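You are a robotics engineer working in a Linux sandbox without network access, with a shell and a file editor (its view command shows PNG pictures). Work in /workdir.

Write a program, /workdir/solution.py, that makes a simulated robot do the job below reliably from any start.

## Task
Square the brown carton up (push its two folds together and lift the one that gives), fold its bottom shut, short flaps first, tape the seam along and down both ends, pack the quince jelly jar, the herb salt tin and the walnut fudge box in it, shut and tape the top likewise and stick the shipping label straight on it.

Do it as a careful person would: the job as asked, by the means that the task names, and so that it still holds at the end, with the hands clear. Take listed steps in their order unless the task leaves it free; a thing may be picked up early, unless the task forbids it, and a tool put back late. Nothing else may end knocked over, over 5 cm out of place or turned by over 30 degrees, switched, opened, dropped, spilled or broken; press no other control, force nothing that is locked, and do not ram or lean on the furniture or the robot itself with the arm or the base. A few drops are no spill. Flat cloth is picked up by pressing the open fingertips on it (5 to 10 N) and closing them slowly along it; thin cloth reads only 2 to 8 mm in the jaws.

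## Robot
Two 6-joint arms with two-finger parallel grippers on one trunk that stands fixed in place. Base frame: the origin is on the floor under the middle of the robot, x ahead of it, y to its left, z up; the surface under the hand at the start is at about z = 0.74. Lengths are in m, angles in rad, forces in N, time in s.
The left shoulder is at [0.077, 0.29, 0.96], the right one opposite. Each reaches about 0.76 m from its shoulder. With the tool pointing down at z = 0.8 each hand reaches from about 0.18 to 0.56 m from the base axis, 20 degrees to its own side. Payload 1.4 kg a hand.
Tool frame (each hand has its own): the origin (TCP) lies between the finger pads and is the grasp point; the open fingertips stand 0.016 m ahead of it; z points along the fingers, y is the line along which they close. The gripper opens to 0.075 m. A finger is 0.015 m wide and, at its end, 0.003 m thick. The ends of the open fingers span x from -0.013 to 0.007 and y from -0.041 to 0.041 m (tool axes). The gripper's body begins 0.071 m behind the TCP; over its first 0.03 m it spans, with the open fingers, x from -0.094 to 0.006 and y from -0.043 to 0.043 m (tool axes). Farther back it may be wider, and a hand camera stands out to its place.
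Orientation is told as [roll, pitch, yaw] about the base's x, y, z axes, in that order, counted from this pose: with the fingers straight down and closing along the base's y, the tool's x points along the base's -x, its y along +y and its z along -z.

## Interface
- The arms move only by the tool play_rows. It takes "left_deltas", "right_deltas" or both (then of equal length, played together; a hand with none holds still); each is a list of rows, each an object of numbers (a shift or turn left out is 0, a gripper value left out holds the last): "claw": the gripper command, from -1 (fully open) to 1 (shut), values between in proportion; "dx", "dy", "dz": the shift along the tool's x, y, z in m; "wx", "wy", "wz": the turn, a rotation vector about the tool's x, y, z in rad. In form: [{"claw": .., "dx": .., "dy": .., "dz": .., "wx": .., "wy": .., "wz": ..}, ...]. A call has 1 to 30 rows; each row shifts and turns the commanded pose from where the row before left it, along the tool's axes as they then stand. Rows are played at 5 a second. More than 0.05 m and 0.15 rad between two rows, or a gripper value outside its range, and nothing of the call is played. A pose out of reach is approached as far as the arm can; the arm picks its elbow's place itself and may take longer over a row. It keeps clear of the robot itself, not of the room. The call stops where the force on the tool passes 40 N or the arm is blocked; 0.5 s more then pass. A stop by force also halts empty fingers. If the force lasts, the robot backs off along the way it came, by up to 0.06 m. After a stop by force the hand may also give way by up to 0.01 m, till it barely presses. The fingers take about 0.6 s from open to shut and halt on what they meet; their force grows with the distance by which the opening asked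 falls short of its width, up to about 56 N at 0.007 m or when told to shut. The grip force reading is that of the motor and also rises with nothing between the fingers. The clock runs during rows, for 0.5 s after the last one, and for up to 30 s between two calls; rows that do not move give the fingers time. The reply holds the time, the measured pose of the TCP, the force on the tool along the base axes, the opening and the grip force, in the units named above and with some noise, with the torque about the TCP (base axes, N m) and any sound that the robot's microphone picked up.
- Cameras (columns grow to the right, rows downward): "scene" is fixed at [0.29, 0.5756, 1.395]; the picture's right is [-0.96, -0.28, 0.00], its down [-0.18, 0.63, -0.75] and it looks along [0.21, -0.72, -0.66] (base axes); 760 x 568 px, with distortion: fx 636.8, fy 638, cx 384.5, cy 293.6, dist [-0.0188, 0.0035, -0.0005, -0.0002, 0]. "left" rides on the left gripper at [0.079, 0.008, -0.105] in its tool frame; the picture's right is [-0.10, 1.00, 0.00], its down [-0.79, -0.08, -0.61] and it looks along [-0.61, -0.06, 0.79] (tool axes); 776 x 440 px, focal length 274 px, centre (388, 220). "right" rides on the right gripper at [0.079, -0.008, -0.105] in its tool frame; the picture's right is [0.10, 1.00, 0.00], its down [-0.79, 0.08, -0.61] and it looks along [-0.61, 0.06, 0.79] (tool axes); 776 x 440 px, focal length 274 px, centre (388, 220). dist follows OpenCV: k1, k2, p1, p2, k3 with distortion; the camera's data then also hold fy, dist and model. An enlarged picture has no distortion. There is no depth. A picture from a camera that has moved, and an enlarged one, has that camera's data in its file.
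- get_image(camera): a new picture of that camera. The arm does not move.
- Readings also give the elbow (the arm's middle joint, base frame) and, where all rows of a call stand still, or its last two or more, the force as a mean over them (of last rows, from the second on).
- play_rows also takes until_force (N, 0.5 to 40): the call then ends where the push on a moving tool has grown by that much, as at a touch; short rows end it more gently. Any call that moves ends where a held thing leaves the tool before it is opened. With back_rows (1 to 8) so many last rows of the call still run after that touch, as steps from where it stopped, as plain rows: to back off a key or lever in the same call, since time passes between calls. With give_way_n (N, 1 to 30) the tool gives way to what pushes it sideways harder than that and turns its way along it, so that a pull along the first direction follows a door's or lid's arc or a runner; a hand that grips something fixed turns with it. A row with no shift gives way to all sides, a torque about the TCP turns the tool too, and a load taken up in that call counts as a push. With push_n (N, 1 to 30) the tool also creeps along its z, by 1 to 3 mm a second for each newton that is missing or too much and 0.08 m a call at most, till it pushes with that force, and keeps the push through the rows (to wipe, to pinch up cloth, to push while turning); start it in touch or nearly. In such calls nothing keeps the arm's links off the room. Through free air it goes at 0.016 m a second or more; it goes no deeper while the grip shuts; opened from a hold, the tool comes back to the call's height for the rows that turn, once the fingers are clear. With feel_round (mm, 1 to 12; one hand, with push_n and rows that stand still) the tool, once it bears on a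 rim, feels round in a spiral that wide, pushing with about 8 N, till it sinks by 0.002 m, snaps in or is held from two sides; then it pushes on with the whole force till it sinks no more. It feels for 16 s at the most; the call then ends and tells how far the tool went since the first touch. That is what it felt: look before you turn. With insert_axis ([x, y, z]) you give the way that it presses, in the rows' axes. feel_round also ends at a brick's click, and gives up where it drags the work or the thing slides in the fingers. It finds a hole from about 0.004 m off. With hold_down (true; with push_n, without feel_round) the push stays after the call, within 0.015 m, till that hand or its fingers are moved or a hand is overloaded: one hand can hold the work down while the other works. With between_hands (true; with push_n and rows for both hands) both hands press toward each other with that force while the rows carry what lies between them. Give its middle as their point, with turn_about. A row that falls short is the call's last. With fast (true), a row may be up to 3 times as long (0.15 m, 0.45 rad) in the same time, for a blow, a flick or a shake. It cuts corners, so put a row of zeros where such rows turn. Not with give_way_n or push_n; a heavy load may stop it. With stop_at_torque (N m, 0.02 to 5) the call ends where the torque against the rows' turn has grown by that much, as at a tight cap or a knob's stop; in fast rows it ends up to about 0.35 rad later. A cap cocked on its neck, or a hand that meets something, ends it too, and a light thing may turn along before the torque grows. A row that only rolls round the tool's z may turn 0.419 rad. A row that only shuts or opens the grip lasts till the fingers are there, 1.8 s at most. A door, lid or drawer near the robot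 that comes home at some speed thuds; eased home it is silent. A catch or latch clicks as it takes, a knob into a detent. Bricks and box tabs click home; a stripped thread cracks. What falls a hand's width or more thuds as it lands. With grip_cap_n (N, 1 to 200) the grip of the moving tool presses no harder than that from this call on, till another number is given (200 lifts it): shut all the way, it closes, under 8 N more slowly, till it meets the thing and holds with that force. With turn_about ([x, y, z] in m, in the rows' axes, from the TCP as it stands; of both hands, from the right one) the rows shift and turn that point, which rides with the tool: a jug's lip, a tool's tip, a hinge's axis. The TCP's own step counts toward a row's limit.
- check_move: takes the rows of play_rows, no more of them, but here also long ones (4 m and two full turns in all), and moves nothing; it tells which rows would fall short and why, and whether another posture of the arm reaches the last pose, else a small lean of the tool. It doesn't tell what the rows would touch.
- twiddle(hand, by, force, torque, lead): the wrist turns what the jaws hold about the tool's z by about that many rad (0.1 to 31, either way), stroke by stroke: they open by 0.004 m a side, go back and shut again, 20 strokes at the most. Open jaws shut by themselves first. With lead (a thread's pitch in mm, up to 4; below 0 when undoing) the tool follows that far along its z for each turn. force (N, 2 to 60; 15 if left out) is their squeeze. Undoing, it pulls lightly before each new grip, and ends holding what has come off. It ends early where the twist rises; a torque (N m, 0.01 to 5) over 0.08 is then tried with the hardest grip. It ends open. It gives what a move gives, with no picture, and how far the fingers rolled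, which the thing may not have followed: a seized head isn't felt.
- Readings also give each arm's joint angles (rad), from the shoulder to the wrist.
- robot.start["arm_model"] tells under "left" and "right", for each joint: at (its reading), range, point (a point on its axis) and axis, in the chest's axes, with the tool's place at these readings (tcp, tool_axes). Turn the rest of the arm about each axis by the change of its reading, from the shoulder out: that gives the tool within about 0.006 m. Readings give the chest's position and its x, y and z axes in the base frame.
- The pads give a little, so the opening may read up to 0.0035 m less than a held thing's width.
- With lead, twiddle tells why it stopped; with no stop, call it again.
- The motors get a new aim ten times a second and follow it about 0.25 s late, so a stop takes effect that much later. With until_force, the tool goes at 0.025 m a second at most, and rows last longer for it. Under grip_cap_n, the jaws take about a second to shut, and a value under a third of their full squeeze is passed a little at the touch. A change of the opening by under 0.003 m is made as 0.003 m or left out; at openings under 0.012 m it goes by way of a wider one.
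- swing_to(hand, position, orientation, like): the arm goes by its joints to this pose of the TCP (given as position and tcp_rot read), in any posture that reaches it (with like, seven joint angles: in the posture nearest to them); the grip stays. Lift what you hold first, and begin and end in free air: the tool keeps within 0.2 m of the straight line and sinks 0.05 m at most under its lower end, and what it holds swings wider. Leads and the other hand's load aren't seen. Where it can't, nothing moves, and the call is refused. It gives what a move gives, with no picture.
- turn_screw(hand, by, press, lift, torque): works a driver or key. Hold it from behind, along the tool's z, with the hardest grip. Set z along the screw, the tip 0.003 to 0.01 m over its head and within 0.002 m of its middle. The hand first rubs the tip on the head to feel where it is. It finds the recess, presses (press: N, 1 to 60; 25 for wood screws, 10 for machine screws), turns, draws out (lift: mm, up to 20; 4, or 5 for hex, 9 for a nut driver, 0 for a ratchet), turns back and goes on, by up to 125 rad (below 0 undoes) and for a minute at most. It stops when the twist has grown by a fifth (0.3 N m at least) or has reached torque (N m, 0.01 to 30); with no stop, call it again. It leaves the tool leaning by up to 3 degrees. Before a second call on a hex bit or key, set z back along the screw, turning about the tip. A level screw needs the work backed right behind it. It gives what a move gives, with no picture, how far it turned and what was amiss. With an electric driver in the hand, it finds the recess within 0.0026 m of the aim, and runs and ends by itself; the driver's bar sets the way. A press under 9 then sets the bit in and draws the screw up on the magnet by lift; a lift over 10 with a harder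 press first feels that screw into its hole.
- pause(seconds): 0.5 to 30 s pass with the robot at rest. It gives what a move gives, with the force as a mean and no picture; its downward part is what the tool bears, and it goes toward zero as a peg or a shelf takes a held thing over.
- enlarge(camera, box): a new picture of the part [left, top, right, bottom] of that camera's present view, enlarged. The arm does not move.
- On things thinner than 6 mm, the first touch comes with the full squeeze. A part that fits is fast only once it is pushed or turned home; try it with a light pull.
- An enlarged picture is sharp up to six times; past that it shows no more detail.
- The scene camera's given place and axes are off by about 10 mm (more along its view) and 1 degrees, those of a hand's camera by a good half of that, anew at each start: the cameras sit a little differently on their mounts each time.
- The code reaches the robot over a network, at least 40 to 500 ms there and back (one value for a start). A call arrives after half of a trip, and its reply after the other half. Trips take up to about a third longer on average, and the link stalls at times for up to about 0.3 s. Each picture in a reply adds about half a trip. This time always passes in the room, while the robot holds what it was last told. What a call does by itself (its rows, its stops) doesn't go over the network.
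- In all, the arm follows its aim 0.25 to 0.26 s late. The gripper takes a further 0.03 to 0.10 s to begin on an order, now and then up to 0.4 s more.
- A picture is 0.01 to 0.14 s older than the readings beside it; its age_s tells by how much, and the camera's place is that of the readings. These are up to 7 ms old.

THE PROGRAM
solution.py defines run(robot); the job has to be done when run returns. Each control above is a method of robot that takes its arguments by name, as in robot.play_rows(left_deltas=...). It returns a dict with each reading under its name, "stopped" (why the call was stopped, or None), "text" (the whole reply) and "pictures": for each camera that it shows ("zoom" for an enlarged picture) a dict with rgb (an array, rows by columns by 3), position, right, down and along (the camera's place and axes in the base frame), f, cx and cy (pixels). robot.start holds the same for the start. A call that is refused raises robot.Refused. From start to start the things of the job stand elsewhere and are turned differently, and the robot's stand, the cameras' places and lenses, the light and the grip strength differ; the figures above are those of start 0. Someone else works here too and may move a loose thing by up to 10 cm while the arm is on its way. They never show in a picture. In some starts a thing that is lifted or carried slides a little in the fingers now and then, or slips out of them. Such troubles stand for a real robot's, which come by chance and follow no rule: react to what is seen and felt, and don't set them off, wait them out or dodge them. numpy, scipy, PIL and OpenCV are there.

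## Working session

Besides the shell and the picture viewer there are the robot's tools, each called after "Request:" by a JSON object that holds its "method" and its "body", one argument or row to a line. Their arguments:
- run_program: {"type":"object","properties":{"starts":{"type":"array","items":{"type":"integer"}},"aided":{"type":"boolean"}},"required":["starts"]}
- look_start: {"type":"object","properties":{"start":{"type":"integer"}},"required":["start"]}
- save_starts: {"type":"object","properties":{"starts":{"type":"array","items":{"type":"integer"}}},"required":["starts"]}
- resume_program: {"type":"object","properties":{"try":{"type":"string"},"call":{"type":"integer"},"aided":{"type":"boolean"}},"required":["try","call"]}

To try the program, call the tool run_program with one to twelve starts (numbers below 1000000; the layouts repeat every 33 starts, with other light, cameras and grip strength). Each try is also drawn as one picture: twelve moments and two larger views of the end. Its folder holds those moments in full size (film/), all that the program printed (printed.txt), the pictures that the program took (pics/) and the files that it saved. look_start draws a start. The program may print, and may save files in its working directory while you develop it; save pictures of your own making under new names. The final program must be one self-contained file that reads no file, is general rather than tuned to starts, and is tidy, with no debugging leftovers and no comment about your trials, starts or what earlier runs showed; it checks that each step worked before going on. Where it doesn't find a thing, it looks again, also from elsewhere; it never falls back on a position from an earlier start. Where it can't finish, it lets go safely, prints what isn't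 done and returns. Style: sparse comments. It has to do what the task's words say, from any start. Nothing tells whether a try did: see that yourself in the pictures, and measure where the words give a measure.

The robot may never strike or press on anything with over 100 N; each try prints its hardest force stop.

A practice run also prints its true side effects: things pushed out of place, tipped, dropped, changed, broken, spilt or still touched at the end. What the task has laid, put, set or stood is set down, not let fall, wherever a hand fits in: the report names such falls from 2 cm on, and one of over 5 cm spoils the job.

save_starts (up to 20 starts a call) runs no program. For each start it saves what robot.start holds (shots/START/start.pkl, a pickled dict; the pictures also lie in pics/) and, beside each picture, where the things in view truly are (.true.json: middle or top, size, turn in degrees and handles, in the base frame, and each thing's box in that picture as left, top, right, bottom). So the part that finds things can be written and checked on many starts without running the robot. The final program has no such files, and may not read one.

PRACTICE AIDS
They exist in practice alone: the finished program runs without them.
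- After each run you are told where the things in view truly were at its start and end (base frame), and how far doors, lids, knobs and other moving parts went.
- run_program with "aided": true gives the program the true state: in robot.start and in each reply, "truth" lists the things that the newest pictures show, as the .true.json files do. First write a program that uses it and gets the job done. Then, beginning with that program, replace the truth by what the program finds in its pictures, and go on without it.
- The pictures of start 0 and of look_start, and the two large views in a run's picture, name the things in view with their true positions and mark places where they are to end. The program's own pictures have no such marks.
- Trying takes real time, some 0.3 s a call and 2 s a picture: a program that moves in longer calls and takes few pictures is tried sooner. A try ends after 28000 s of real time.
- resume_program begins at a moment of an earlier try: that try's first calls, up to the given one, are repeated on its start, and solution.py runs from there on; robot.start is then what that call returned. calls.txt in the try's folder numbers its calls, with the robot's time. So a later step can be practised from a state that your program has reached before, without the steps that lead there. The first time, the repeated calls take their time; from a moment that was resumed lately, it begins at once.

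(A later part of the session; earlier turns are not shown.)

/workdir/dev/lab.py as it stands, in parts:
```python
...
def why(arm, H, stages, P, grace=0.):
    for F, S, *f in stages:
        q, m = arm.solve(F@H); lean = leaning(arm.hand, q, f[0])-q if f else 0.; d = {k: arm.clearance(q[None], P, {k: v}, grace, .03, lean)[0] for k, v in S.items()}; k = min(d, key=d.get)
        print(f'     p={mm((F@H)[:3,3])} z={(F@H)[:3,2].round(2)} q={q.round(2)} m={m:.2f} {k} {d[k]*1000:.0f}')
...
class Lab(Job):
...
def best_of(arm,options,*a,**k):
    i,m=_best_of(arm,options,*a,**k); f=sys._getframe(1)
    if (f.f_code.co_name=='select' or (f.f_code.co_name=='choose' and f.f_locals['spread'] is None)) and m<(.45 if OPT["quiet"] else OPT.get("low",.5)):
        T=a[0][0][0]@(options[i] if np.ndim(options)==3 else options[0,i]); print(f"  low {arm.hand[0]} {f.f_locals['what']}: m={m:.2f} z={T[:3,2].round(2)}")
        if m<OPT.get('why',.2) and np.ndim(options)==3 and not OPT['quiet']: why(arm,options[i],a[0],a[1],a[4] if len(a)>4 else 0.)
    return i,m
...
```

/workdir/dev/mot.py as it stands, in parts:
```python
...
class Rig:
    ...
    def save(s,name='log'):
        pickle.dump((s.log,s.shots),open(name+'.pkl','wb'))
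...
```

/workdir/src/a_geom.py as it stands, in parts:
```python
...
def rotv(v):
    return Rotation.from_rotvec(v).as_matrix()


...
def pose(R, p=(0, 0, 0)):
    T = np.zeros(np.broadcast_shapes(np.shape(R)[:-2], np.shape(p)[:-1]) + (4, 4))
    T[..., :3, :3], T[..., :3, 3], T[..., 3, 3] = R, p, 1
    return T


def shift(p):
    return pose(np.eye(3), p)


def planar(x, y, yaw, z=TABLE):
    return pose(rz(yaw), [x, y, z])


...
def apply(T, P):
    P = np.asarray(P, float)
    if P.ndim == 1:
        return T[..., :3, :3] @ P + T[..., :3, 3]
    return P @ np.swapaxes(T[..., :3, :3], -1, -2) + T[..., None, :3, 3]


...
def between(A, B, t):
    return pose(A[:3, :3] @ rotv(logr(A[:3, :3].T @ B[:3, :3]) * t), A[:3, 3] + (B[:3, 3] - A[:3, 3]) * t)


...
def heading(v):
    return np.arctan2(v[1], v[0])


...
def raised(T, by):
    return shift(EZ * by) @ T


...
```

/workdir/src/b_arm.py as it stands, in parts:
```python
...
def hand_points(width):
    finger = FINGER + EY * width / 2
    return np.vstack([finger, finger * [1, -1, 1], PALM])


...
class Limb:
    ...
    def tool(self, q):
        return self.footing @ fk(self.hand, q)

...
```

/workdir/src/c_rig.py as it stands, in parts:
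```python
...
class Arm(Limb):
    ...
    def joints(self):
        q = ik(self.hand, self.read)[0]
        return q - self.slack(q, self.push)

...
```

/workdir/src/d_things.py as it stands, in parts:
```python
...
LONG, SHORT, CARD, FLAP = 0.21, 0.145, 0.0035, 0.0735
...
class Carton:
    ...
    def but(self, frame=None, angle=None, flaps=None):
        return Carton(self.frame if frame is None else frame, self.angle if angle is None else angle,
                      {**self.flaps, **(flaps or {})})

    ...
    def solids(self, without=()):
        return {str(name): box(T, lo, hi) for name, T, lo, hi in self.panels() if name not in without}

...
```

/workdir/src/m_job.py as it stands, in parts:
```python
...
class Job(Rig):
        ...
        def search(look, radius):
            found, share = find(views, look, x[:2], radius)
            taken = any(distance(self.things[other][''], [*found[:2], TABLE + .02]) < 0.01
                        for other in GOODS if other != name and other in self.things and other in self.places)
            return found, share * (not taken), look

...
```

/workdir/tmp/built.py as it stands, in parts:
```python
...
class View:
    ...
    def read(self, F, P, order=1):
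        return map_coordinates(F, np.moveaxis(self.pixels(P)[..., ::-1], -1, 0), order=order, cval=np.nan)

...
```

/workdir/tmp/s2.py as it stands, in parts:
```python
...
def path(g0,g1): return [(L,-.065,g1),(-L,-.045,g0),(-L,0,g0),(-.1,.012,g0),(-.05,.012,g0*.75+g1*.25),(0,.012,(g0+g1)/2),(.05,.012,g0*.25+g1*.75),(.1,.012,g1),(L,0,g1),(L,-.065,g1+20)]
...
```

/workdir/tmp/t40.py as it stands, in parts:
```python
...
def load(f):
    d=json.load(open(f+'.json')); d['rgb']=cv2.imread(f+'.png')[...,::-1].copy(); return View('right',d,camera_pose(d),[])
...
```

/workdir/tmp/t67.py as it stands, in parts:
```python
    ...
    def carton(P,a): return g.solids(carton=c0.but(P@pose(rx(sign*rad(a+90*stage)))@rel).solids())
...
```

View /workdir/tmp/m.png

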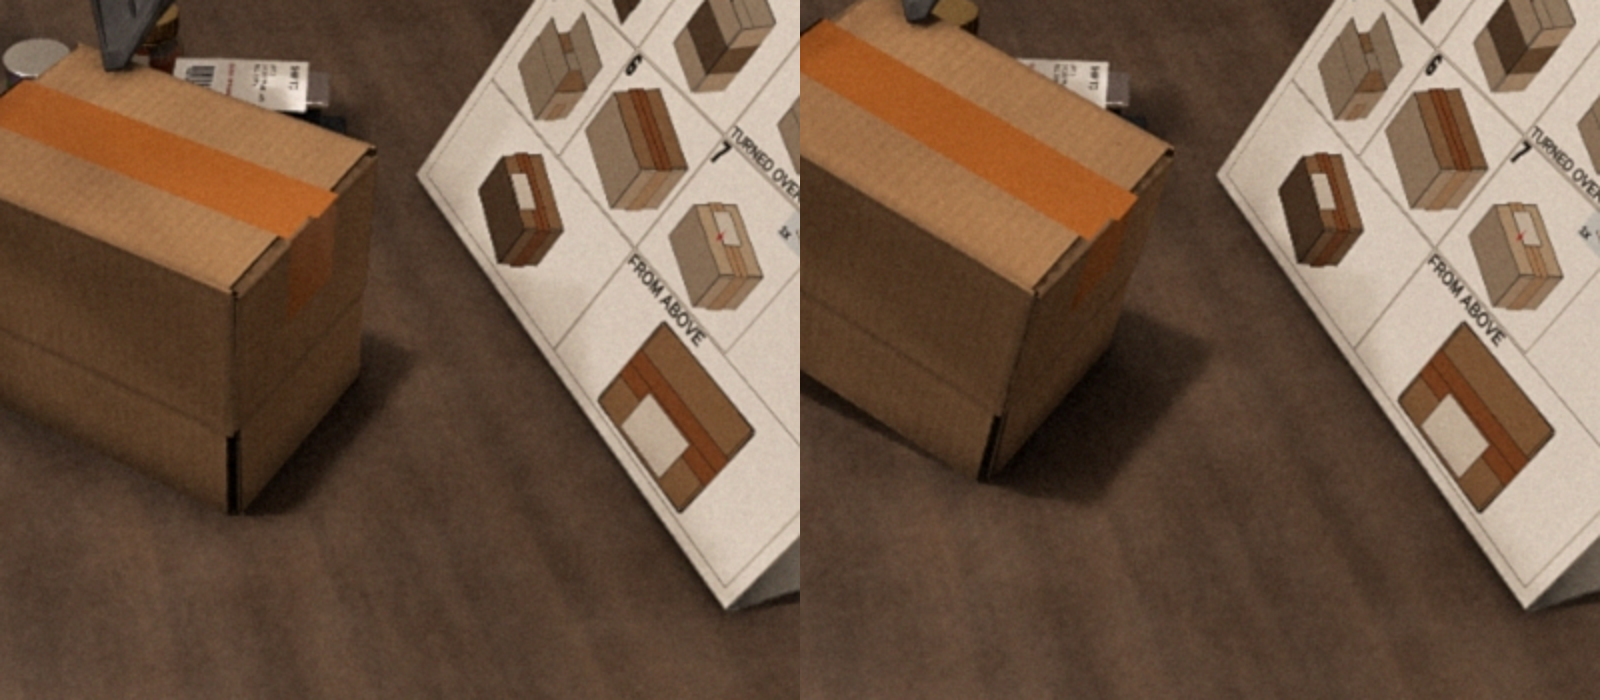

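```bash
cd /workdir && python - <<'E'
from PIL import Image
ims=[Image.open(f'/workdir/runs/097_start181/pics/{n}.png').crop((220,60,420,235)).resize((800,700),Image.BICUBIC) for n in ('322_scene','325_scene')]
o=Image.new('RGB',(1600,700))
for k,i in enumerate(ims): o.paste(i,(800*k,0))
o.save('tmp/m.png')
E
grep -h "(lifted)\|(cut)" runs/097_start*/log.txt | cut -c1-190
```

```text
[303 540s] (cut) [ 442 -179  866] yaw=134 up=-1.00 wall=87.5 bb=90 fb=90 lb=90 rb=90 l:[ 61 -56   5] e=[1 3 5] r:[145   2 -49] e=[ 0  1 -3]
[306 543s] (lifted) [ 442 -179  866] yaw=134 up=-1.00 wall=87.5 bb=90 fb=90 lb=90 rb=90 l:[ 61 -58  34] e=[1 1 4] r:[147   1 -47] e=[ 2  0 -1]
[555 966s] (cut) [ 483 -204  795] yaw=132 up=-1.00 wall=92.3 bb=90 fb=90 lb=90 rb=90 l:[ 61 -54   6] e=[1 6 6] r:[145   3 -47] e=[ 0  2 -1]
[558 969s] (lifted) [ 483 -204  795] yaw=132 up=-1.00 wall=92.3 bb=90 fb=90 lb=90 rb=90 l:[ 57 -58  42] e=[-3  2 12] r:[144   3 -46] e=[-1  2  0]
[265 417s] (cut) [ 439 -182  866] yaw=137 up=-1.00 wall=88.1 bb=90 fb=90 lb=90 rb=90 l:[ 64 -56   5] e=[-1  7  5] r:[152  -5 -47] e=[ 1  0 -1]
[268 420s] (lifted) [ 439 -182  866] yaw=137 up=-1.00 wall=88.1 bb=90 fb=90 lb=90 rb=90 l:[ 63 -60  42] e=[-2  2 11] r:[153  -5 -47] e=[ 1  0 -1]
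[530 814s] (cut) [ 480 -204  795] yaw=133 up=-1.00 wall=92.0 bb=90 fb=90 lb=90 rb=90 l:[ 58 -59   5] e=[-3  2  5] r:[148   1 -50] e=[ 2  0 -4]
[533 817s] (lifted) [ 480 -204  795] yaw=133 up=-1.00 wall=92.0 bb=90 fb=90 lb=90 rb=90 l:[ 61 -59  43] e=[ 0  2 14] r:[147   1 -49] e=[ 1  1 -3]
[346 553s] (cut) [ 432 -179  866] yaw=135 up=-1.00 wall=88.6 bb=90 fb=90 lb=90 rb=90 l:[ 62 -55   5] e=[4 7 5] r:[143  -3 -47] e=[-2 -1 -1]
[349 556s] (lifted) [ 432 -180  866] yaw=135 up=-1.00 wall=88.6 bb=90 fb=90 lb=90 rb=90 l:[ 59 -62  32] e=[0 0 2] r:[143  -4 -46] e=[-2 -1  0]
[269 483s] (cut) [ 433 -174  866] yaw=134 up=-1.00 wall=88.2 bb=90 fb=90 lb=90 rb=90 l:[ 60 -56   6] e=[0 3 6] r:[147   2 -46] e=[2 1 0]
[272 486s] (lifted) [ 433 -174  866] yaw=134 up=-1.00 wall=88.2 bb=90 fb=90 lb=90 rb=90 l:[ 58 -59  39] e=[-1  1  9] r:[146   2 -45] e=[2 1 1]
[531 941s] (cut) [ 485 -204  795] yaw=132 up=-1.00 wall=91.8 bb=90 fb=90 lb=90 rb=90 l:[ 57 -61   9] e=[-2 -1 10] r:[147  -1 -46] e=[ 3 -2  0]
[534 944s] (lifted) [ 485 -204  795] yaw=132 up=-1.00 wall=91.8 bb=90 fb=90 lb=90 rb=90 l:[ 57 -64  38] e=[-2 -4  8] r:[146  -1 -47] e=[ 2 -1  0]
[297 459s] (cut) [ 449 -168  866] yaw=140 up=-1.00 wall=87.4 bb=90 fb=90 lb=90 rb=90 l:[ 68 -55   0] e=[ 5  1 -1] r:[151   1 -49] e=[ 0  2 -3]
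[300 462s] (lifted) [ 449 -168  866] yaw=140 up=-1.00 wall=87.4 bb=90 fb=90 lb=90 rb=90 l:[ 62 -56  30] e=[-1  0  0] r:[152   1 -48] e=[ 0  1 -2]
[289 474s] (cut) [ 440 -175  866] yaw=137 up=-1.00 wall=87.8 bb=90 fb=90 lb=90 rb=90 l:[ 64 -58   4] e=[1 4 4] r:[151  -6 -46] e=[ 0 -2 -1]
[292 477s] (lifted) [ 440 -175  866] yaw=137 up=-1.00 wall=87.8 bb=90 fb=90 lb=90 rb=90 l:[ 62 -59  34] e=[-1  2  4] r:[150  -6 -46] e=[ 0 -1  0]
[375 604s] (cut) [ 456 -185  866] yaw=140 up=-1.00 wall=87.8 bb=90 fb=90 lb=90 rb=90 l:[ 66 -60   3] e=[4 3 3] r:[149  -7 -48] e=[-2 -1 -2]
[378 607s] (lifted) [ 457 -187  866] yaw=139 up=-1.00 wall=87.8 bb=90 fb=90 lb=90 rb=90 l:[ 65 -61  31] e=[1 1 1] r:[149  -6 -47] e=[-2  0 -1]
[279 412s] (cut) [ 443 -163  866] yaw=136 up=-1.00 wall=87.7 bb=90 fb=90 lb=90 rb=90 l:[ 63 -54   3] e=[3 3 3] r:[145   4 -47] e=[ 1  0 -1]
[282 415s] (lifted) [ 444 -164  866] yaw=136 up=-1.00 wall=87.7 bb=90 fb=90 lb=90 rb=90 l:[ 57 -58  41] e=[-3 -1 11] r:[145   4 -45] e=[0 0 0]
[576 837s] (cut) [ 478 -201  795] yaw=133 up=-1.00 wall=92.0 bb=90 fb=90 lb=90 rb=90 l:[ 60 -58   3] e=[1 2 3] r:[144   3 -49] e=[ 0  2 -3]
[579 839s] (lifted) [ 478 -201  795] yaw=133 up=-1.00 wall=92.0 bb=90 fb=90 lb=90 rb=90 l:[ 57 -60  42] e=[-2  0 12] r:[145   2 -48] e=[ 1  1 -2]
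[290 481s] (cut) [ 439 -173  866] yaw=134 up=-1.00 wall=88.1 bb=90 fb=90 lb=90 rb=90 l:[ 62 -58   5] e=[3 3 5] r:[145  -2 -46] e=[0 0 0]
[293 484s] (lifted) [ 434 -162  886] yaw=135 up=-0.98 wall=88.1 bb=90 fb=90 lb=90 rb=90 l:[ 63 -59  -1] e=[2 0 1] r:[128   1 -94] e=[0 0 1]
[290 465s] (cut) [ 436 -172  866] yaw=134 up=-1.00 wall=87.8 bb=90 fb=90 lb=90 rb=90 l:[ 62 -57   5] e=[3 4 5] r:[148  -3 -48] e=[ 3 -1 -2]
[293 468s] (lifted) [ 435 -172  866] yaw=134 up=-1.00 wall=87.8 bb=90 fb=90 lb=90 rb=90 l:[ 58 -60  41] e=[-1  1 10] r:[148  -2 -47] e=[ 4 -1 -1]
[575 928s] (cut) [ 492 -208  795] yaw=132 up=-1.00 wall=91.1 bb=90 fb=90 lb=90 rb=90 l:[ 60 -58  11] e=[ 0  2 12] r:[146   0 -49] e=[ 1  1 -2]
[578 931s] (lifted) [ 492 -208  795] yaw=132 up=-1.00 wall=91.1 bb=90 fb=90 lb=90 rb=90 l:[ 60 -60  39] e=[ 1  1 10] r:[144   1 -48] e=[-1  2 -2]
[366 620s] (cut) [ 444 -168  866] yaw=136 up=-1.00 wall=87.5 bb=90 fb=90 lb=90 rb=90 l:[ 61 -60   3] e=[1 1 3] r:[146  -4 -46] e=[ 0 -2  0]
[369 623s] (lifted) [ 444 -168  866] yaw=136 up=-1.00 wall=87.5 bb=90 fb=90 lb=90 rb=90 l:[ 60 -61  41] e=[ 0  0 11] r:[146  -4 -45] e=[ 0 -2  1]
[616 1047s] (cut) [ 483 -204  795] yaw=132 up=-1.00 wall=91.0 bb=90 fb=90 lb=90 rb=90 l:[ 62 -59   4] e=[1 2 4] r:[146  -2 -48] e=[ 0 -1 -1]
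[619 1050s] (lifted) [ 483 -204  795] yaw=132 up=-1.00 wall=91.0 bb=90 fb=90 lb=90 rb=90 l:[ 59 -60  42] e=[-1  1 12] r:[146  -1 -48] e=[ 0  0 -1]
[299 456s] (cut) [ 450 -177  866] yaw=134 up=-1.00 wall=88.0 bb=90 fb=90 lb=90 rb=90 l:[ 64 -58   2] e=[3 3 2] r:[146   1 -47] e=[ 0  2 -1]
[302 459s] (lifted) [ 450 -177  866] yaw=134 up=-1.00 wall=88.0 bb=90 fb=90 lb=90 rb=90 l:[ 60 -61  35] e=[-1  0  5] r:[146   1 -47] e=[ 0  2 -1]
[569 872s] (cut) [ 484 -204  795] yaw=132 up=-1.00 wall=91.8 bb=90 fb=90 lb=90 rb=90 l:[ 57 -62   4] e=[-3 -1  4] r:[145  -1 -46] e=[-1  0  1]
[572 875s] (lifted) [ 484 -204  795] yaw=132 up=-1.00 wall=91.8 bb=90 fb=90 lb=90 rb=90 l:[ 57 -63  37] e=[-3 -1  7] r:[145  -1 -45] e=[-1  1  1]
[350 580s] (cut) [ 434 -174  866] yaw=135 up=-1.00 wall=87.8 bb=90 fb=90 lb=90 rb=90 l:[ 63 -58   6] e=[3 4 6] r:[147  -3 -46] e=[ 2 -1  0]
[353 583s] (lifted) [ 434 -174  866] yaw=135 up=-1.00 wall=87.8 bb=90 fb=90 lb=90 rb=90 l:[ 60 -62  36] e=[0 0 6] r:[147  -3 -46] e=[ 2 -1  0]
[619 1015s] (cut) [ 480 -203  795] yaw=131 up=-1.00 wall=91.1 bb=90 fb=90 lb=90 rb=90 l:[ 56 -62   7] e=[-3  1  7] r:[146  -2 -48] e=[ 1  0 -1]
[622 1018s] (lifted) [ 480 -203  795] yaw=131 up=-1.00 wall=91.1 bb=90 fb=90 lb=90 rb=90 l:[ 58 -62  40] e=[-2  1 11] r:[144  -1 -48] e=[ 0  1 -2]
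```

View /workdir/tmp/m.png

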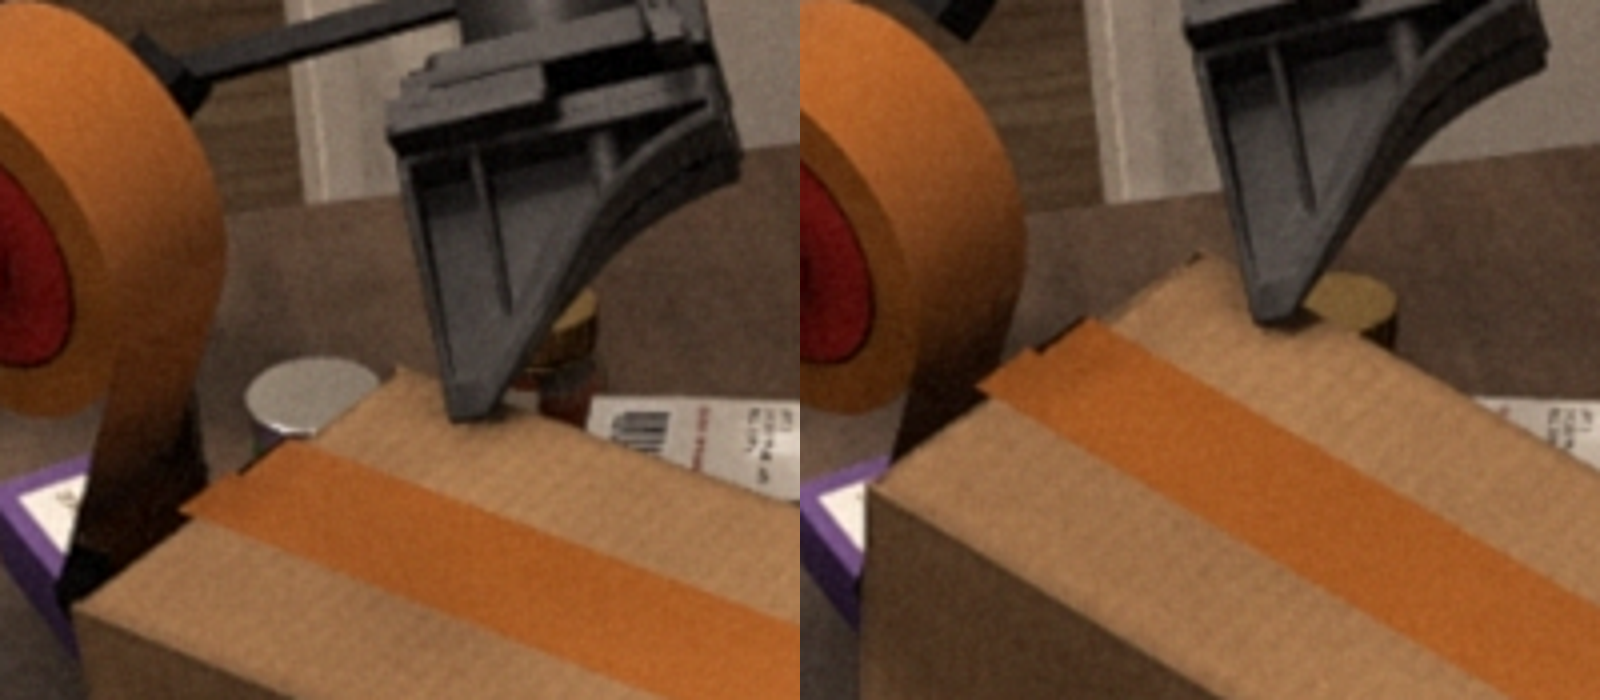

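```bash
cd /workdir && cat > tmp/t60.py <<'E'
import sys,os,glob,re; sys.path.insert(0,'/workdir/dev')
from lab import *
import __main__, lab
__main__.__dict__.update({k:v for k,v in lab.__dict__.items() if not k.startswith('__')})
for d in sorted(sum((glob.glob('/workdir/runs/'+a) for a in sys.argv[1:]),[])):
    if not os.path.exists(d+'/log.txt'): continue
    log=open(d+'/log.txt').read()
    m=re.search(r'\[(\d+) \d+s\] \(turn 10\) \[([^\]]*)\] yaw=(\S+) up=(\S+).*l:\[([^\]]*)\] e=\[([^\]]*)\] r:\[([^\]]*)\] e=\[([^\]]*)\]',log)
    if not m: continue
    n=int(m[1]); out=[]
    with open(d+'/joints.pkl','rb') as f:
        while True:
            try: out.append(pickle.load(f))
            except EOFError: break
    g=Lab.__new__(Lab); g.__dict__.update(pickle.load(open(sorted(glob.glob(d+'/mark_s*.pkl'))[-1],'rb')))
    R=rz(rad(float(m[3]))); txt=''
    for h in HANDS:
        rs=[r for r in out if r['hand']==h and r['n'] in (n-2,n-1)]
        T=g[h].tool(rs[0]['at']); inward=R@EX*SIDE[h]
        txt+=f" | {h[0]} in={(T[:3,:3].T@inward).round(2)} F={[round(float(np.dot(r['F'],inward)),1) for r in rs]}"
    t36=re.search(r'\(turn 36\).*up=(\S+) wall=(\S+)',log)
    print(d.split('/')[-1][:3],d.split('start')[-1].rjust(3),'z',m[2].split()[2],'l',m[5],'r',m[7],txt,'|',t36[1],'U' if float(t36[2])>90 else '-',len(re.findall(r'\(turn 10\)',log)))
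E
python tmp/t60.py '097_*' '089_*' '087_*' '086_*' 2>&1 | cut -c1-220
```

```text
087  41 z 893 l 113  -4 -79 r -106   17  -65  | l in=[ 0.25 -0.72  0.65] F=[-12.4, -7.7] | r in=[ 0.95 -0.05  0.32] F=[-9.1, -6.0] | 0.09 - 1
087  43 z 889 l 109  -4 -79 r -110    6  -58  | l in=[0.26 0.67 0.69] F=[-14.4, -3.2] | r in=[ 0.79 -0.31  0.52] F=[-10.9, -12.4] | -0.96 U 1
087  52 z 891 l 112  -4 -80 r -110    8  -64  | l in=[ 0.3  -0.73  0.62] F=[-14.7, -3.1] | r in=[ 0.87 -0.14  0.47] F=[-11.6, -11.9] | 0.06 - 1
087  53 z 890 l 110  -6 -79 r -109   10  -64  | l in=[ 0.3  -0.71  0.64] F=[-13.7, -2.9] | r in=[ 0.91 -0.08  0.41] F=[-13.0, -10.8] | -0.06 - 1
087  56 z 891 l 113  -2 -82 r -111    9  -67  | l in=[ 0.35 -0.7   0.62] F=[-14.9, -4.6] | r in=[ 0.86 -0.18  0.47] F=[-13.6, -11.2] | -0.16 - 1
087  59 z 893 l 110  -1 -84 r -112    2  -62  | l in=[0.23 0.69 0.69] F=[-13.1, -3.1] | r in=[ 0.87 -0.1   0.48] F=[-11.0, -13.1] | 0.39 - 1
087  60 z 901 l 113  -7 -85 r -109   -2  -80  | l in=[ 0.34 -0.7   0.62] F=[-13.5, -2.4] | r in=[ 0.85 -0.27  0.46] F=[-12.1, -12.0] | -0.93 U 1
087  61 z 894 l 110  -4 -79 r -113   13  -69  | l in=[ 0.3  -0.7   0.64] F=[-14.6, -2.6] | r in=[ 0.86 -0.26  0.45] F=[-12.2, -12.9] | -0.84 U 1
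087  62 z 892 l 111  -3 -79 r -112    9  -71  | l in=[ 0.26 -0.79  0.56] F=[-15.6, -3.9] | r in=[ 0.87 -0.06  0.49] F=[-14.4, -11.6] | 0.36 - 1
087  63 z 888 l 113  -2 -80 r -111   12  -69  | l in=[ 0.33 -0.71  0.63] F=[-14.0, -6.7] | r in=[ 0.87 -0.12  0.48] F=[-12.0, -10.9] | -0.83 U 1
087  64 z 893 l 107  -1 -83 r -110   14  -62  | l in=[-0.31 -0.17  0.93] F=[-12.4, -4.8] | r in=[0.93 0.03 0.36] F=[-12.4, -11.7] | -0.84 - 3
087  65 z 891 l 111  -2 -81 r -109   11  -66  | l in=[ 0.29 -0.7   0.65] F=[-14.0, -3.2] | r in=[ 0.83 -0.32  0.46] F=[-14.6, -12.0] | 0.36 - 1
089 101 z 899 l 110  -2 -81 r -112   -3  -81  | l in=[ 0.23 -0.77  0.59] F=[-14.3, -3.4] | r in=[ 0.77 -0.32  0.55] F=[-14.2, -12.2] | -0.95 U 1
089 108 z 892 l 113  -2 -84 r -111   18  -71  | l in=[ 0.28 -0.7   0.66] F=[-13.0, -10.0] | r in=[ 0.95 -0.07  0.32] F=[-12.5, -8.7] | 0.68 - 1
089 109 z 892 l 110  -7 -79 r -111   14  -69  | l in=[ 0.26 -0.7   0.66] F=[-14.3, -3.6] | r in=[ 0.84 -0.29  0.46] F=[-14.2, -12.0] | 0.65 - 1
089 112 z 886 l 109  -1 -75 r -112    8  -54  | l in=[-0.29 -0.25  0.92] F=[-17.0, -4.0] | r in=[ 0.85 -0.16  0.5 ] F=[-12.9, -12.1] | -1.00 - 2
089 113 z 889 l 110  -3 -81 r -109   10  -63  | l in=[ 0.33 -0.7   0.63] F=[-13.8, -4.8] | r in=[ 0.86 -0.2   0.48] F=[-12.9, -10.2] | -0.11 - 2
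089 114 z 891 l 113  -2 -81 r -111   17  -74  | l in=[ 0.3  -0.7   0.65] F=[-13.3, -3.4] | r in=[0.94 0.06 0.33] F=[-9.1, -7.6] | -0.90 U 1
089 115 z 901 l 113  -7 -82 r -110   -2  -81  | l in=[ 0.34 -0.71  0.61] F=[-14.1, -2.1] | r in=[ 0.78 -0.35  0.53] F=[-13.4, -11.8] | 0.45 - 1
089 116 z 901 l 111  -6 -83 r -113   -1  -78  | l in=[ 0.26 -0.74  0.62] F=[-14.7, -9.0] | r in=[ 0.8  -0.33  0.49] F=[-13.2, -12.0] | -0.96 U 1
089 118 z 888 l 111  -6 -80 r -112   12  -63  | l in=[ 0.31 -0.7   0.64] F=[-14.8, -8.4] | r in=[ 0.87 -0.19  0.46] F=[-12.4, -11.3] | 0.00 - 1
089 119 z 896 l 113  -2 -77 r -110   -1  -78  | l in=[ 0.37 -0.7   0.61] F=[-14.0, -6.2] | r in=[ 0.77 -0.35  0.53] F=[-11.6, -11.0] | -0.94 U 1
097 167 z 888 l 108  -2 -76 r -111   12  -62  | l in=[ 0.2  -0.75  0.64] F=[-13.0, -2.2] | r in=[ 0.82 -0.32  0.48] F=[-11.6, -11.6] | 0.42 - 1
097 168 z 893 l 113  -2 -84 r -108   11  -70  | l in=[ 0.35 -0.71  0.62] F=[-14.7, -2.8] | r in=[ 0.83 -0.28  0.49] F=[-12.9, -12.6] | 0.10 - 1
097 169 z 893 l 108  -3 -80 r -112    9  -63  | l in=[-0.28 -0.24  0.93] F=[-14.0, -6.2] | r in=[0.94 0.04 0.33] F=[-11.4, -8.0] | -0.84 - 1
097 170 z 901 l 112  -2 -83 r -112   -2  -79  | l in=[ 0.33 -0.72  0.61] F=[-15.4, -7.7] | r in=[ 0.77 -0.36  0.53] F=[-14.2, -11.9] | -0.78 U 1
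097 175 z 871 l 107   2 -48 r -110    5  -46  | l in=[0.24 0.68 0.69] F=[-13.1, -0.9] | r in=[0.9  0.03 0.44] F=[-11.2, -10.2] | -0.99 - 5
097 176 z 890 l 112  -4 -79 r -111   12  -68  | l in=[ 0.29 -0.7   0.66] F=[-13.5, -2.6] | r in=[ 0.95 -0.02  0.32] F=[-13.4, -11.9] | -0.13 - 1
097 179 z 891 l 109  -2 -79 r -110   15  -62  | l in=[ 0.28 -0.72  0.63] F=[-14.9, -3.0] | r in=[ 0.86 -0.21  0.47] F=[-8.8, -11.7] | 0.04 - 1
097 182 z 900 l 113  -2 -84 r -112   -2  -79  | l in=[ 0.29 -0.74  0.6 ] F=[-13.7, -9.2] | r in=[ 0.79 -0.32  0.52] F=[-12.9, -11.6] | -1.00 U 1
097 183 z 901 l 109  -4 -82 r -111    0  -78  | l in=[ 0.2  -0.81  0.56] F=[-13.4, -2.0] | r in=[ 0.8  -0.3   0.52] F=[-12.8, -12.0] | -0.73 U 1
097 185 z 900 l 111  -3 -79 r -109   -3  -80  | l in=[ 0.37 -0.69  0.62] F=[-13.8, -3.5] | r in=[ 0.77 -0.35  0.53] F=[-12.2, -12.4] | -0.98 U 1
097 187 z 900 l 112  -4 -84 r -112   -3  -78  | l in=[ 0.31 -0.71  0.63] F=[-15.0, -8.4] | r in=[ 0.81 -0.35  0.46] F=[-9.8, -12.0] | -0.97 U 1
```

```bash
cd /workdir && sed -n 150,220p dev/lab.py; cat src/d_things.py; cat > tmp/t61.py <<'E'
import sys,os,glob,re; sys.path.insert(0,'/workdir/dev')
from lab import *
import __main__, lab
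__main__.__dict__.update({k:v for k,v in lab.__dict__.items() if not k.startswith('__')})
def load(p):
    g=Lab.__new__(Lab); g.__dict__.update(pickle.load(open(p,'rb'))); return g
def stages_for(rig,hand,TURNED):
    c, lid = rig.carton, rig.carton.lid()
    pivot = apply(lid, [0, 0, -.079])
    start, end = planar(*pivot[:2], heading(lid[:3, 0]), pivot[2]), planar(*TURNED, .821)
    top=.9
    way = [(0, pivot[2], 0, 0), (.15, (pivot[2] + top) / 2 + .005, 10, 10), (.5, top, 36, 36), (1, top - .01, 65, 65),(1, end[2, 3], 65, 90)]
    frames = [between(start, end, t) for t, *_ in way]
    frames = [raised(P, z - P[2, 3]) for P, (_, z, *_) in zip(frames, way)]
    inward = EX * SIDE[hand]
    F = shift(-inward * (LONG / 2 + CARD))
    stages = [(start @ shift(-inward * .02) @ F, rig.solids())]
    for P, (*_, turn, roll) in zip(frames, way):
        T = P @ pose(rx(rad(turn))) @ F
        body = c.but(P @ pose(rx(rad(roll))) @ inv(start) @ c.frame).solids()
        stages.append((T, rig.solids(carton=body), P[:3, :3] @ inward * 7))
    return stages,inward
def chosen(arm,stages,cost):
    points, options = hand_points(0), ORIENTATIONS
    grace = np.maximum(0, 0.02 - 0.4 * np.linalg.norm(points - TIP, axis=1))
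    for spread in (0.1, 0.04, None):
        options = options[cost(options) < 1]
        holds = pose(options, -options @ TIP)
        k, merit = arm.best_of(holds, stages, points, cost(options), 0.02, grace)
        if spread: options = options[k] @ rotv(np.r_[np.zeros((1, 3)), WOBBLES * spread])
    return holds[k],merit,grace
if __name__=='__main__':
  for d in sys.argv[1:]:
    rig=load(f'/workdir/runs/{d}/mark_s4.pkl')
    for hand in HANDS:
        stages,inward=stages_for(rig,hand,TURNED)
        def cost(R):
            n=inward@R
            return 0.3*np.abs(np.arccos(n[:,2])-rad(55))+4*np.maximum(0,n[:,0]-.74)+4*np.maximum(0,n[:,2]-.72)
        H,m,grace=chosen(rig[hand],stages,cost); print(d,hand,(inward@H[:3,:3]).round(2),round(m,2))
        if m<.6: why(rig[hand],H,stages,hand_points(0),grace)
E
python tmp/t61.py 097_start169 097_start175 097_start176 097_start170 089_start112 087_start64
```

```text
        print(f"   {s.n} {np.array([*place,along,up])} at {mm(apply(inv(lid)@G,ROLLER))} w {R.width*1000:.1f} F {(lid[:3,:3].T@r['right_force']).round(0)}",t)
    def debug_tape(s,views,F,lengths):
        print('  tape',''.join(v.camera[0] for v in views),tape_cover(views,F,lengths)); pickle.dump((views,F,lengths,s.true()),open(f'tape_{s.n:03}_{len(lengths)}_{lengths[0]*1000:.0f}.pkl','wb'))
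    def debug_label(s,views,L,x,share,errors):
        t=s.truth.get(NAMES['label']); print('  label',''.join(v.camera[0] for v in views),(x*[1000,1000,57,1000,57,57]).round(1),f'{share:.2f}',(errors[:3]*[1000,1000,57]).round(1),'true',mm(apply(s.M,t['centre'])-L[:3,3]),deg(wrap(rad(t['yaw']+90)+heading(s.M[:3,0])-heading(L[:3,0]),np.pi)).round(1),t['tilt'])
        pickle.dump((views,L),open(f'label_{s.n:03}.pkl','wb'))
    def mark(s,name):
        if not DRY: pickle.dump({k:v for k,v in s.__dict__.items() if k not in('robot','seen','last','r')},open(f'mark_{name}.pkl','wb')); print('MARK',name,'call',s.n)
def describe(c):
    R=c.frame[:3,:3]
    return (f"{mm(c.middle())} yaw={deg(heading(R[:,0])):.0f} up={R[2,1]:.2f} wall={deg(c.angle):.1f} "+' '.join(f'{k[0][0]}{k[1][0]}={deg(a):.0f}' for k,a in sorted(c.flaps.items(),key=lambda a:a[0][::-1]) if abs(a)>.05 and not(k[1]=='top' and abs(a-1.57)<.1)))
_best_of=Limb.best_of
def best_of(arm,options,*a,**k):
    i,m=_best_of(arm,options,*a,**k); f=sys._getframe(1)
    if (f.f_code.co_name=='select' or (f.f_code.co_name=='choose' and f.f_locals['spread'] is None)) and m<(.45 if OPT["quiet"] else OPT.get("low",.5)):
        T=a[0][0][0]@(options[i] if np.ndim(options)==3 else options[0,i]); print(f"  low {arm.hand[0]} {f.f_locals['what']}: m={m:.2f} z={T[:3,2].round(2)}")
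        if m<OPT.get('why',.2) and np.ndim(options)==3 and not OPT['quiet']: why(arm,options[i],a[0],a[1],a[4] if len(a)>4 else 0.)
    return i,m
Limb.best_of=best_of
if DRY: short_of_flap=lambda *a:.004
def start(robot,steps,mark=None):
    if not DRY: sys.stdout=open('log.txt','w',buffering=1)
    if mark:
        g=Lab.__new__(Lab); g.__dict__.update(pickle.load(open(f'/workdir/runs/{mark}.pkl','rb'))); g.robot=robot
        if DRY: robot.T={h:g[h].command for h in HANDS}; robot.w={h:g[h].width for h in HANDS}
    else: g=Lab(robot)
    for k in steps:
        try:
            g.expect()
            if callable(k): k(g)
            else: STEPS[k][1](g); g.mark(f's{k}')
        except Failed as e:
            print('FAILED',k,e)
            if DRY and not OPT['quiet']: raise
            break
    return g
if DRY:
    taped=lambda rig: [rig.travel(**{h:view_pose(rig,h,apply(rig.carton.lid(),[w*.1085,0,-.025]),-w*rig.carton.lid()[:3,0]-.7*EZ,.26)}) or rig.travel(**{h:b}) for h,w,b in (('right',-1,rig['right'].aim),('left',1,rig['left'].aim))]
    see_label=lambda rig,L,loose:(np.eye(4),1)
    Arm.realign=lambda s:None
    _now=Arm.now; Arm.now=lambda s: s.aim if hasattr(s,'aim') else _now(s)
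def torques(g,F):
    for h in HANDS:
        a=g[h]; qc=ik(h,a.command)[0]; qr=ik(h,a.read)[0]; R=F[:3,:3].T
        print(f'     {h[0]} cmd-read',mm(qc-qr),'ff',mm(a.give(qr,a.push)),'lag',a.lag.round(1),'miss',mm(a.angles(a.aim)-a.joints()),'F',(R@g.r[h+'_force']).round(0))
# ---------------------------------------------------------------- the things

LONG, SHORT, CARD, FLAP = 0.21, 0.145, 0.0035, 0.0735
CREASE = {'front': 0.053, 'right': 0.049, 'back': 0.053, 'left': 0.049}
ENDS = {'bottom': -1, 'top': 1}
LID = 0.053 + CARD / 2
FRONT, BACK = ('front', 'bottom'), ('back', 'bottom')
SHORTS = (('right', 'bottom'), ('left', 'bottom'))


class Carton:
    """Frame: middle of the front wall's outside; x to the right wall, y to the top, z to the back wall."""

    def __init__(self, frame, angle, flaps=None):
        self.frame, self.angle, self.flaps = frame, angle, dict(flaps or {})

    def but(self, frame=None, angle=None, flaps=None):
        return Carton(self.frame if frame is None else frame, self.angle if angle is None else angle,
                      {**self.flaps, **(flaps or {})})

    def wall(self, name):
        """Frame on the inside of a wall, at the fold where it begins (x along it, z inward), and its length."""
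        turn, x, up, length = {'front': (0, -1, 0, LONG), 'right': (self.angle, 1, 0, SHORT),
                               'back': (np.pi, 1, 1, LONG), 'left': (np.pi + self.angle, -1, 1, SHORT)}[name]
        fold = np.array([x * LONG / 2, 0, CARD]) + up * SHORT * ry(-self.angle)[:, 0]
        return self.frame @ pose(ry(-turn), fold), length

    def flap(self, name, end, angle=None):
        """Frame in the middle of a flap's crease: y toward its free edge, z to its inner side."""
        W, length = self.wall(name)
        angle = self.flaps.get((name, end), 0) if angle is None else angle
        return W @ pose(rz(np.pi * (end == 'bottom')) @ rx(angle), [length / 2, ENDS[end] * CREASE[name], -CARD / 2])

    def panels(self):
        """Name, frame and two opposite corners of each piece of card."""
        for name, half in CREASE.items():
            W, length = self.wall(name)
            yield name, W, [0, -half, -CARD], [length, half, 0]
            for end in ENDS:
                yield (name, end), self.flap(name, end), [CARD - length / 2, 0, -CARD / 2], \
                    [length / 2 - CARD, FLAP, CARD / 2]

    def solids(self, without=()):
        return {str(name): box(T, lo, hi) for name, T, lo, hi in self.panels() if name not in without}

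    def points(self):
        return np.vstack([apply(T, shell(lo, [*hi[:2], lo[2]], 0.035)) for _, T, lo, hi in self.panels()])

    def resting(self):
        return self.but(raised(self.frame, TABLE - self.points()[:, 2].min()))

    def upright(self):
        """Whether it stands on a shut end."""
        return self.flaps.get(('front', 'top')) == np.pi / 2

    def middle(self):
        return apply(self.frame, EZ * CARD + SHORT / 2 * ry(-self.angle)[:, 0])

    def lid(self):
        """Frame on the shut 'bottom': x along the seam to the right wall, y to the back wall, z outward."""
        return pose(self.frame[:3, :3] @ rx(np.pi / 2), self.middle() - self.frame[:3, 1] * LID)

    def folded(self, front, back, short=None):
        """The same carton with its 'bottom' flaps folded by so many degrees."""
        shorts = {} if short is None else dict.fromkeys(SHORTS, rad(short))
        return self.but(flaps={FRONT: rad(front), BACK: rad(back), **shorts})


def standing(x, y, yaw, angle=np.pi / 2, upright=False):
    """The carton on end. Its upper end is called 'bottom'; the lower one is shut once it is turned for packing."""
    c = Carton(pose(rz(yaw) @ rx(-np.pi / 2)), angle, {(name, 'top'): upright * np.pi / 2 for name in CREASE})
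    return c.but(shift([x, y, TABLE + (LID if upright else CREASE['front'] + FLAP)] - c.middle()) @ c.frame)


GOODS = {'box': (.11, .05, .036), 'jar': (.054, .054, .075), 'tin': (.052, .052, .06)}
LYING = {f'lying {name}': pose(ry(np.pi / 2), [-GOODS[name][2] / 2, 0, GOODS[name][0] / 2]) for name in ('jar', 'tin')}
ROLLER = np.array([.1415, -.0505, .029])
LABEL, LABEL_HEIGHT = np.array([0.1, 0.064]), 0.075


def lies(T):
    return T[2, 2] < 0.5


def solids_of(name, T):
    """The solids of a loose thing that stands at T; those of the label are its stand's."""
    if name == 'gun':
        return {'roll': cylinder(T @ shift([.037, .0075, 0]), .0545, 0, .058),
                'roller': cylinder(T @ shift(ROLLER * [1, 1, 0]), .012, 0, .056),
                'blade': box(T, [.09, -.045, 0], [.135, -.022, .056]),
                'handle': box(T, [-.1535, -.028, .014], [-.03, -.006, .044])}
    if name == 'label':
        return {'post': box(T, [-.004, -.024, 0], [.07, .024, .074]),
                'plate': box(T, [-.022, -.021, .068], [.065, .021, .074]),
                'foot': box(T, [-.0225, -.045, 0], [.0825, .045, .017])}
    x, y, z = GOODS[name]
    return {'': box(T, [-x / 2, -y / 2, 0], [x / 2, y / 2, z]) if name == 'box' else cylinder(T, x / 2, 0, z)}


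def points_of(name):
    if name == 'gun':
        return np.vstack([rings([.037, .0075], .0545, (0, .029, .058), 16), rings(ROLLER, .012, (0, .029, .056), 8),
                          shell([-.1535, -.028, .014], [-.03, -.006, .044], .025)])
    x, y, z = GOODS[name]
    return shell([-x / 2, -y / 2, 0], [x / 2, y / 2, z], .02) if name == 'box' else rings([0, 0], x / 2, (0, z / 2, z))
097_start169 left [ 0.4  -0.65  0.64] 0.71
097_start169 right [ 0.66 -0.59  0.47] 0.53
     p=[ 522 -285  844] z=[ 0.27  0.93 -0.24] q=[-0.32  1.33  0.95  1.02  0.23  0.7 ] m=0.18 table 22
     p=[ 508 -271  844] z=[ 0.27  0.93 -0.24] q=[-0.3   1.22  1.18  0.82  0.23  0.78] m=0.18 carton left 11
     p=[ 501 -275  880] z=[ 0.29  0.88 -0.38] q=[-0.31  1.    1.36  0.78  0.38  0.96] m=0.33 carton left 11
     p=[ 486 -283  909] z=[ 0.2   0.69 -0.69] q=[-0.3   0.79  1.4   0.98  0.75  1.24] m=0.45 carton left 11
     p=[ 465 -291  903] z=[-0.04  0.49 -0.87] q=[-0.25  0.77  1.29  1.27  1.08  1.58] m=0.16 carton left 11
     p=[ 465 -291  834] z=[-0.04  0.49 -0.87] q=[-0.25  0.87  1.4   1.06  1.08  1.58] m=0.37 carton left 11
097_start175 left [0.33 0.63 0.7 ] 0.86
097_start175 right [ 0.72 -0.53  0.45] 0.59
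     p=[ 546 -267  845] z=[ 0.2   0.94 -0.29] q=[-0.27  1.39  0.78  1.19  0.29  0.57] m=0.19 table 30
     p=[ 530 -254  845] z=[ 0.2   0.94 -0.29] q=[-0.25  1.26  1.04  1.    0.29  0.63] m=0.26 carton left 12
     p=[ 521 -261  881] z=[ 0.22  0.88 -0.43] q=[-0.26  1.02  1.27  0.9   0.44  0.83] m=0.41 carton left 12
     p=[ 499 -275  910] z=[ 0.15  0.67 -0.73] q=[-0.26  0.78  1.38  1.04  0.81  1.15] m=0.47 carton left 12
     p=[ 466 -290  903] z=[-0.08  0.45 -0.89] q=[-0.24  0.73  1.35  1.28  1.13  1.51] m=0.22 carton left 12
     p=[ 466 -290  834] z=[-0.08  0.45 -0.89] q=[-0.24  0.83  1.47  1.06  1.13  1.51] m=0.44 carton left 12
097_start176 left [ 0.3  -0.69  0.66] 0.85
097_start176 right [ 0.74 -0.54  0.4 ] 0.45
     p=[ 553 -287  844] z=[ 0.27  0.93 -0.25] q=[-0.3   1.42  0.71  1.08  0.24  0.69] m=0.14 table 28
     p=[ 537 -274  844] z=[ 0.27  0.93 -0.25] q=[-0.28  1.28  1.    0.86  0.24  0.75] m=0.21 carton left 9
     p=[ 527 -278  881] z=[ 0.29  0.87 -0.4 ] q=[-0.29  1.04  1.24  0.79  0.4   0.92] m=0.37 carton left 9
     p=[ 502 -285  910] z=[ 0.22  0.66 -0.72] q=[-0.28  0.78  1.37  0.95  0.8   1.19] m=0.49 carton left 9
     p=[ 465 -290  903] z=[-0.02  0.43 -0.9 ] q=[-0.23  0.7   1.36  1.21  1.13  1.54] m=0.23 carton left 9
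     p=[ 465 -290  834] z=[-0.02  0.43 -0.9 ] q=[-0.22  0.8   1.48  0.99  1.13  1.54] m=0.45 carton left 9
097_start170 left [ 0.29 -0.7   0.65] 0.85
097_start170 right [ 0.71 -0.48  0.51] 0.72
089_start112 left [ 0.35 -0.72  0.6 ] 0.61
089_start112 right [ 0.78 -0.39  0.49] 0.77
087_start64 left [ 0.13 -0.75  0.64] 0.79
087_start64 right [ 0.67 -0.57  0.49] 0.58
     p=[ 532 -287  845] z=[ 0.23  0.93 -0.28] q=[-0.35  1.4   0.77  1.35  0.3   0.49] m=0.18 table 26
     p=[ 517 -273  845] z=[ 0.23  0.93 -0.28] q=[-0.33  1.27  1.03  1.16  0.3   0.55] m=0.17 carton left 13
     p=[ 509 -277  881] z=[ 0.24  0.88 -0.42] q=[-0.35  1.03  1.26  1.02  0.44  0.79] m=0.31 carton left 13
     p=[ 492 -284  909] z=[ 0.15  0.69 -0.71] q=[-0.33  0.79  1.35  1.11  0.8   1.15] m=0.42 carton left 13
     p=[ 466 -291  903] z=[-0.09  0.49 -0.87] q=[-0.29  0.76  1.3   1.35  1.11  1.52] m=0.19 carton left 13
     p=[ 466 -291  834] z=[-0.09  0.49 -0.87] q=[-0.29  0.86  1.41  1.13  1.11  1.52] m=0.40 carton left 12
```

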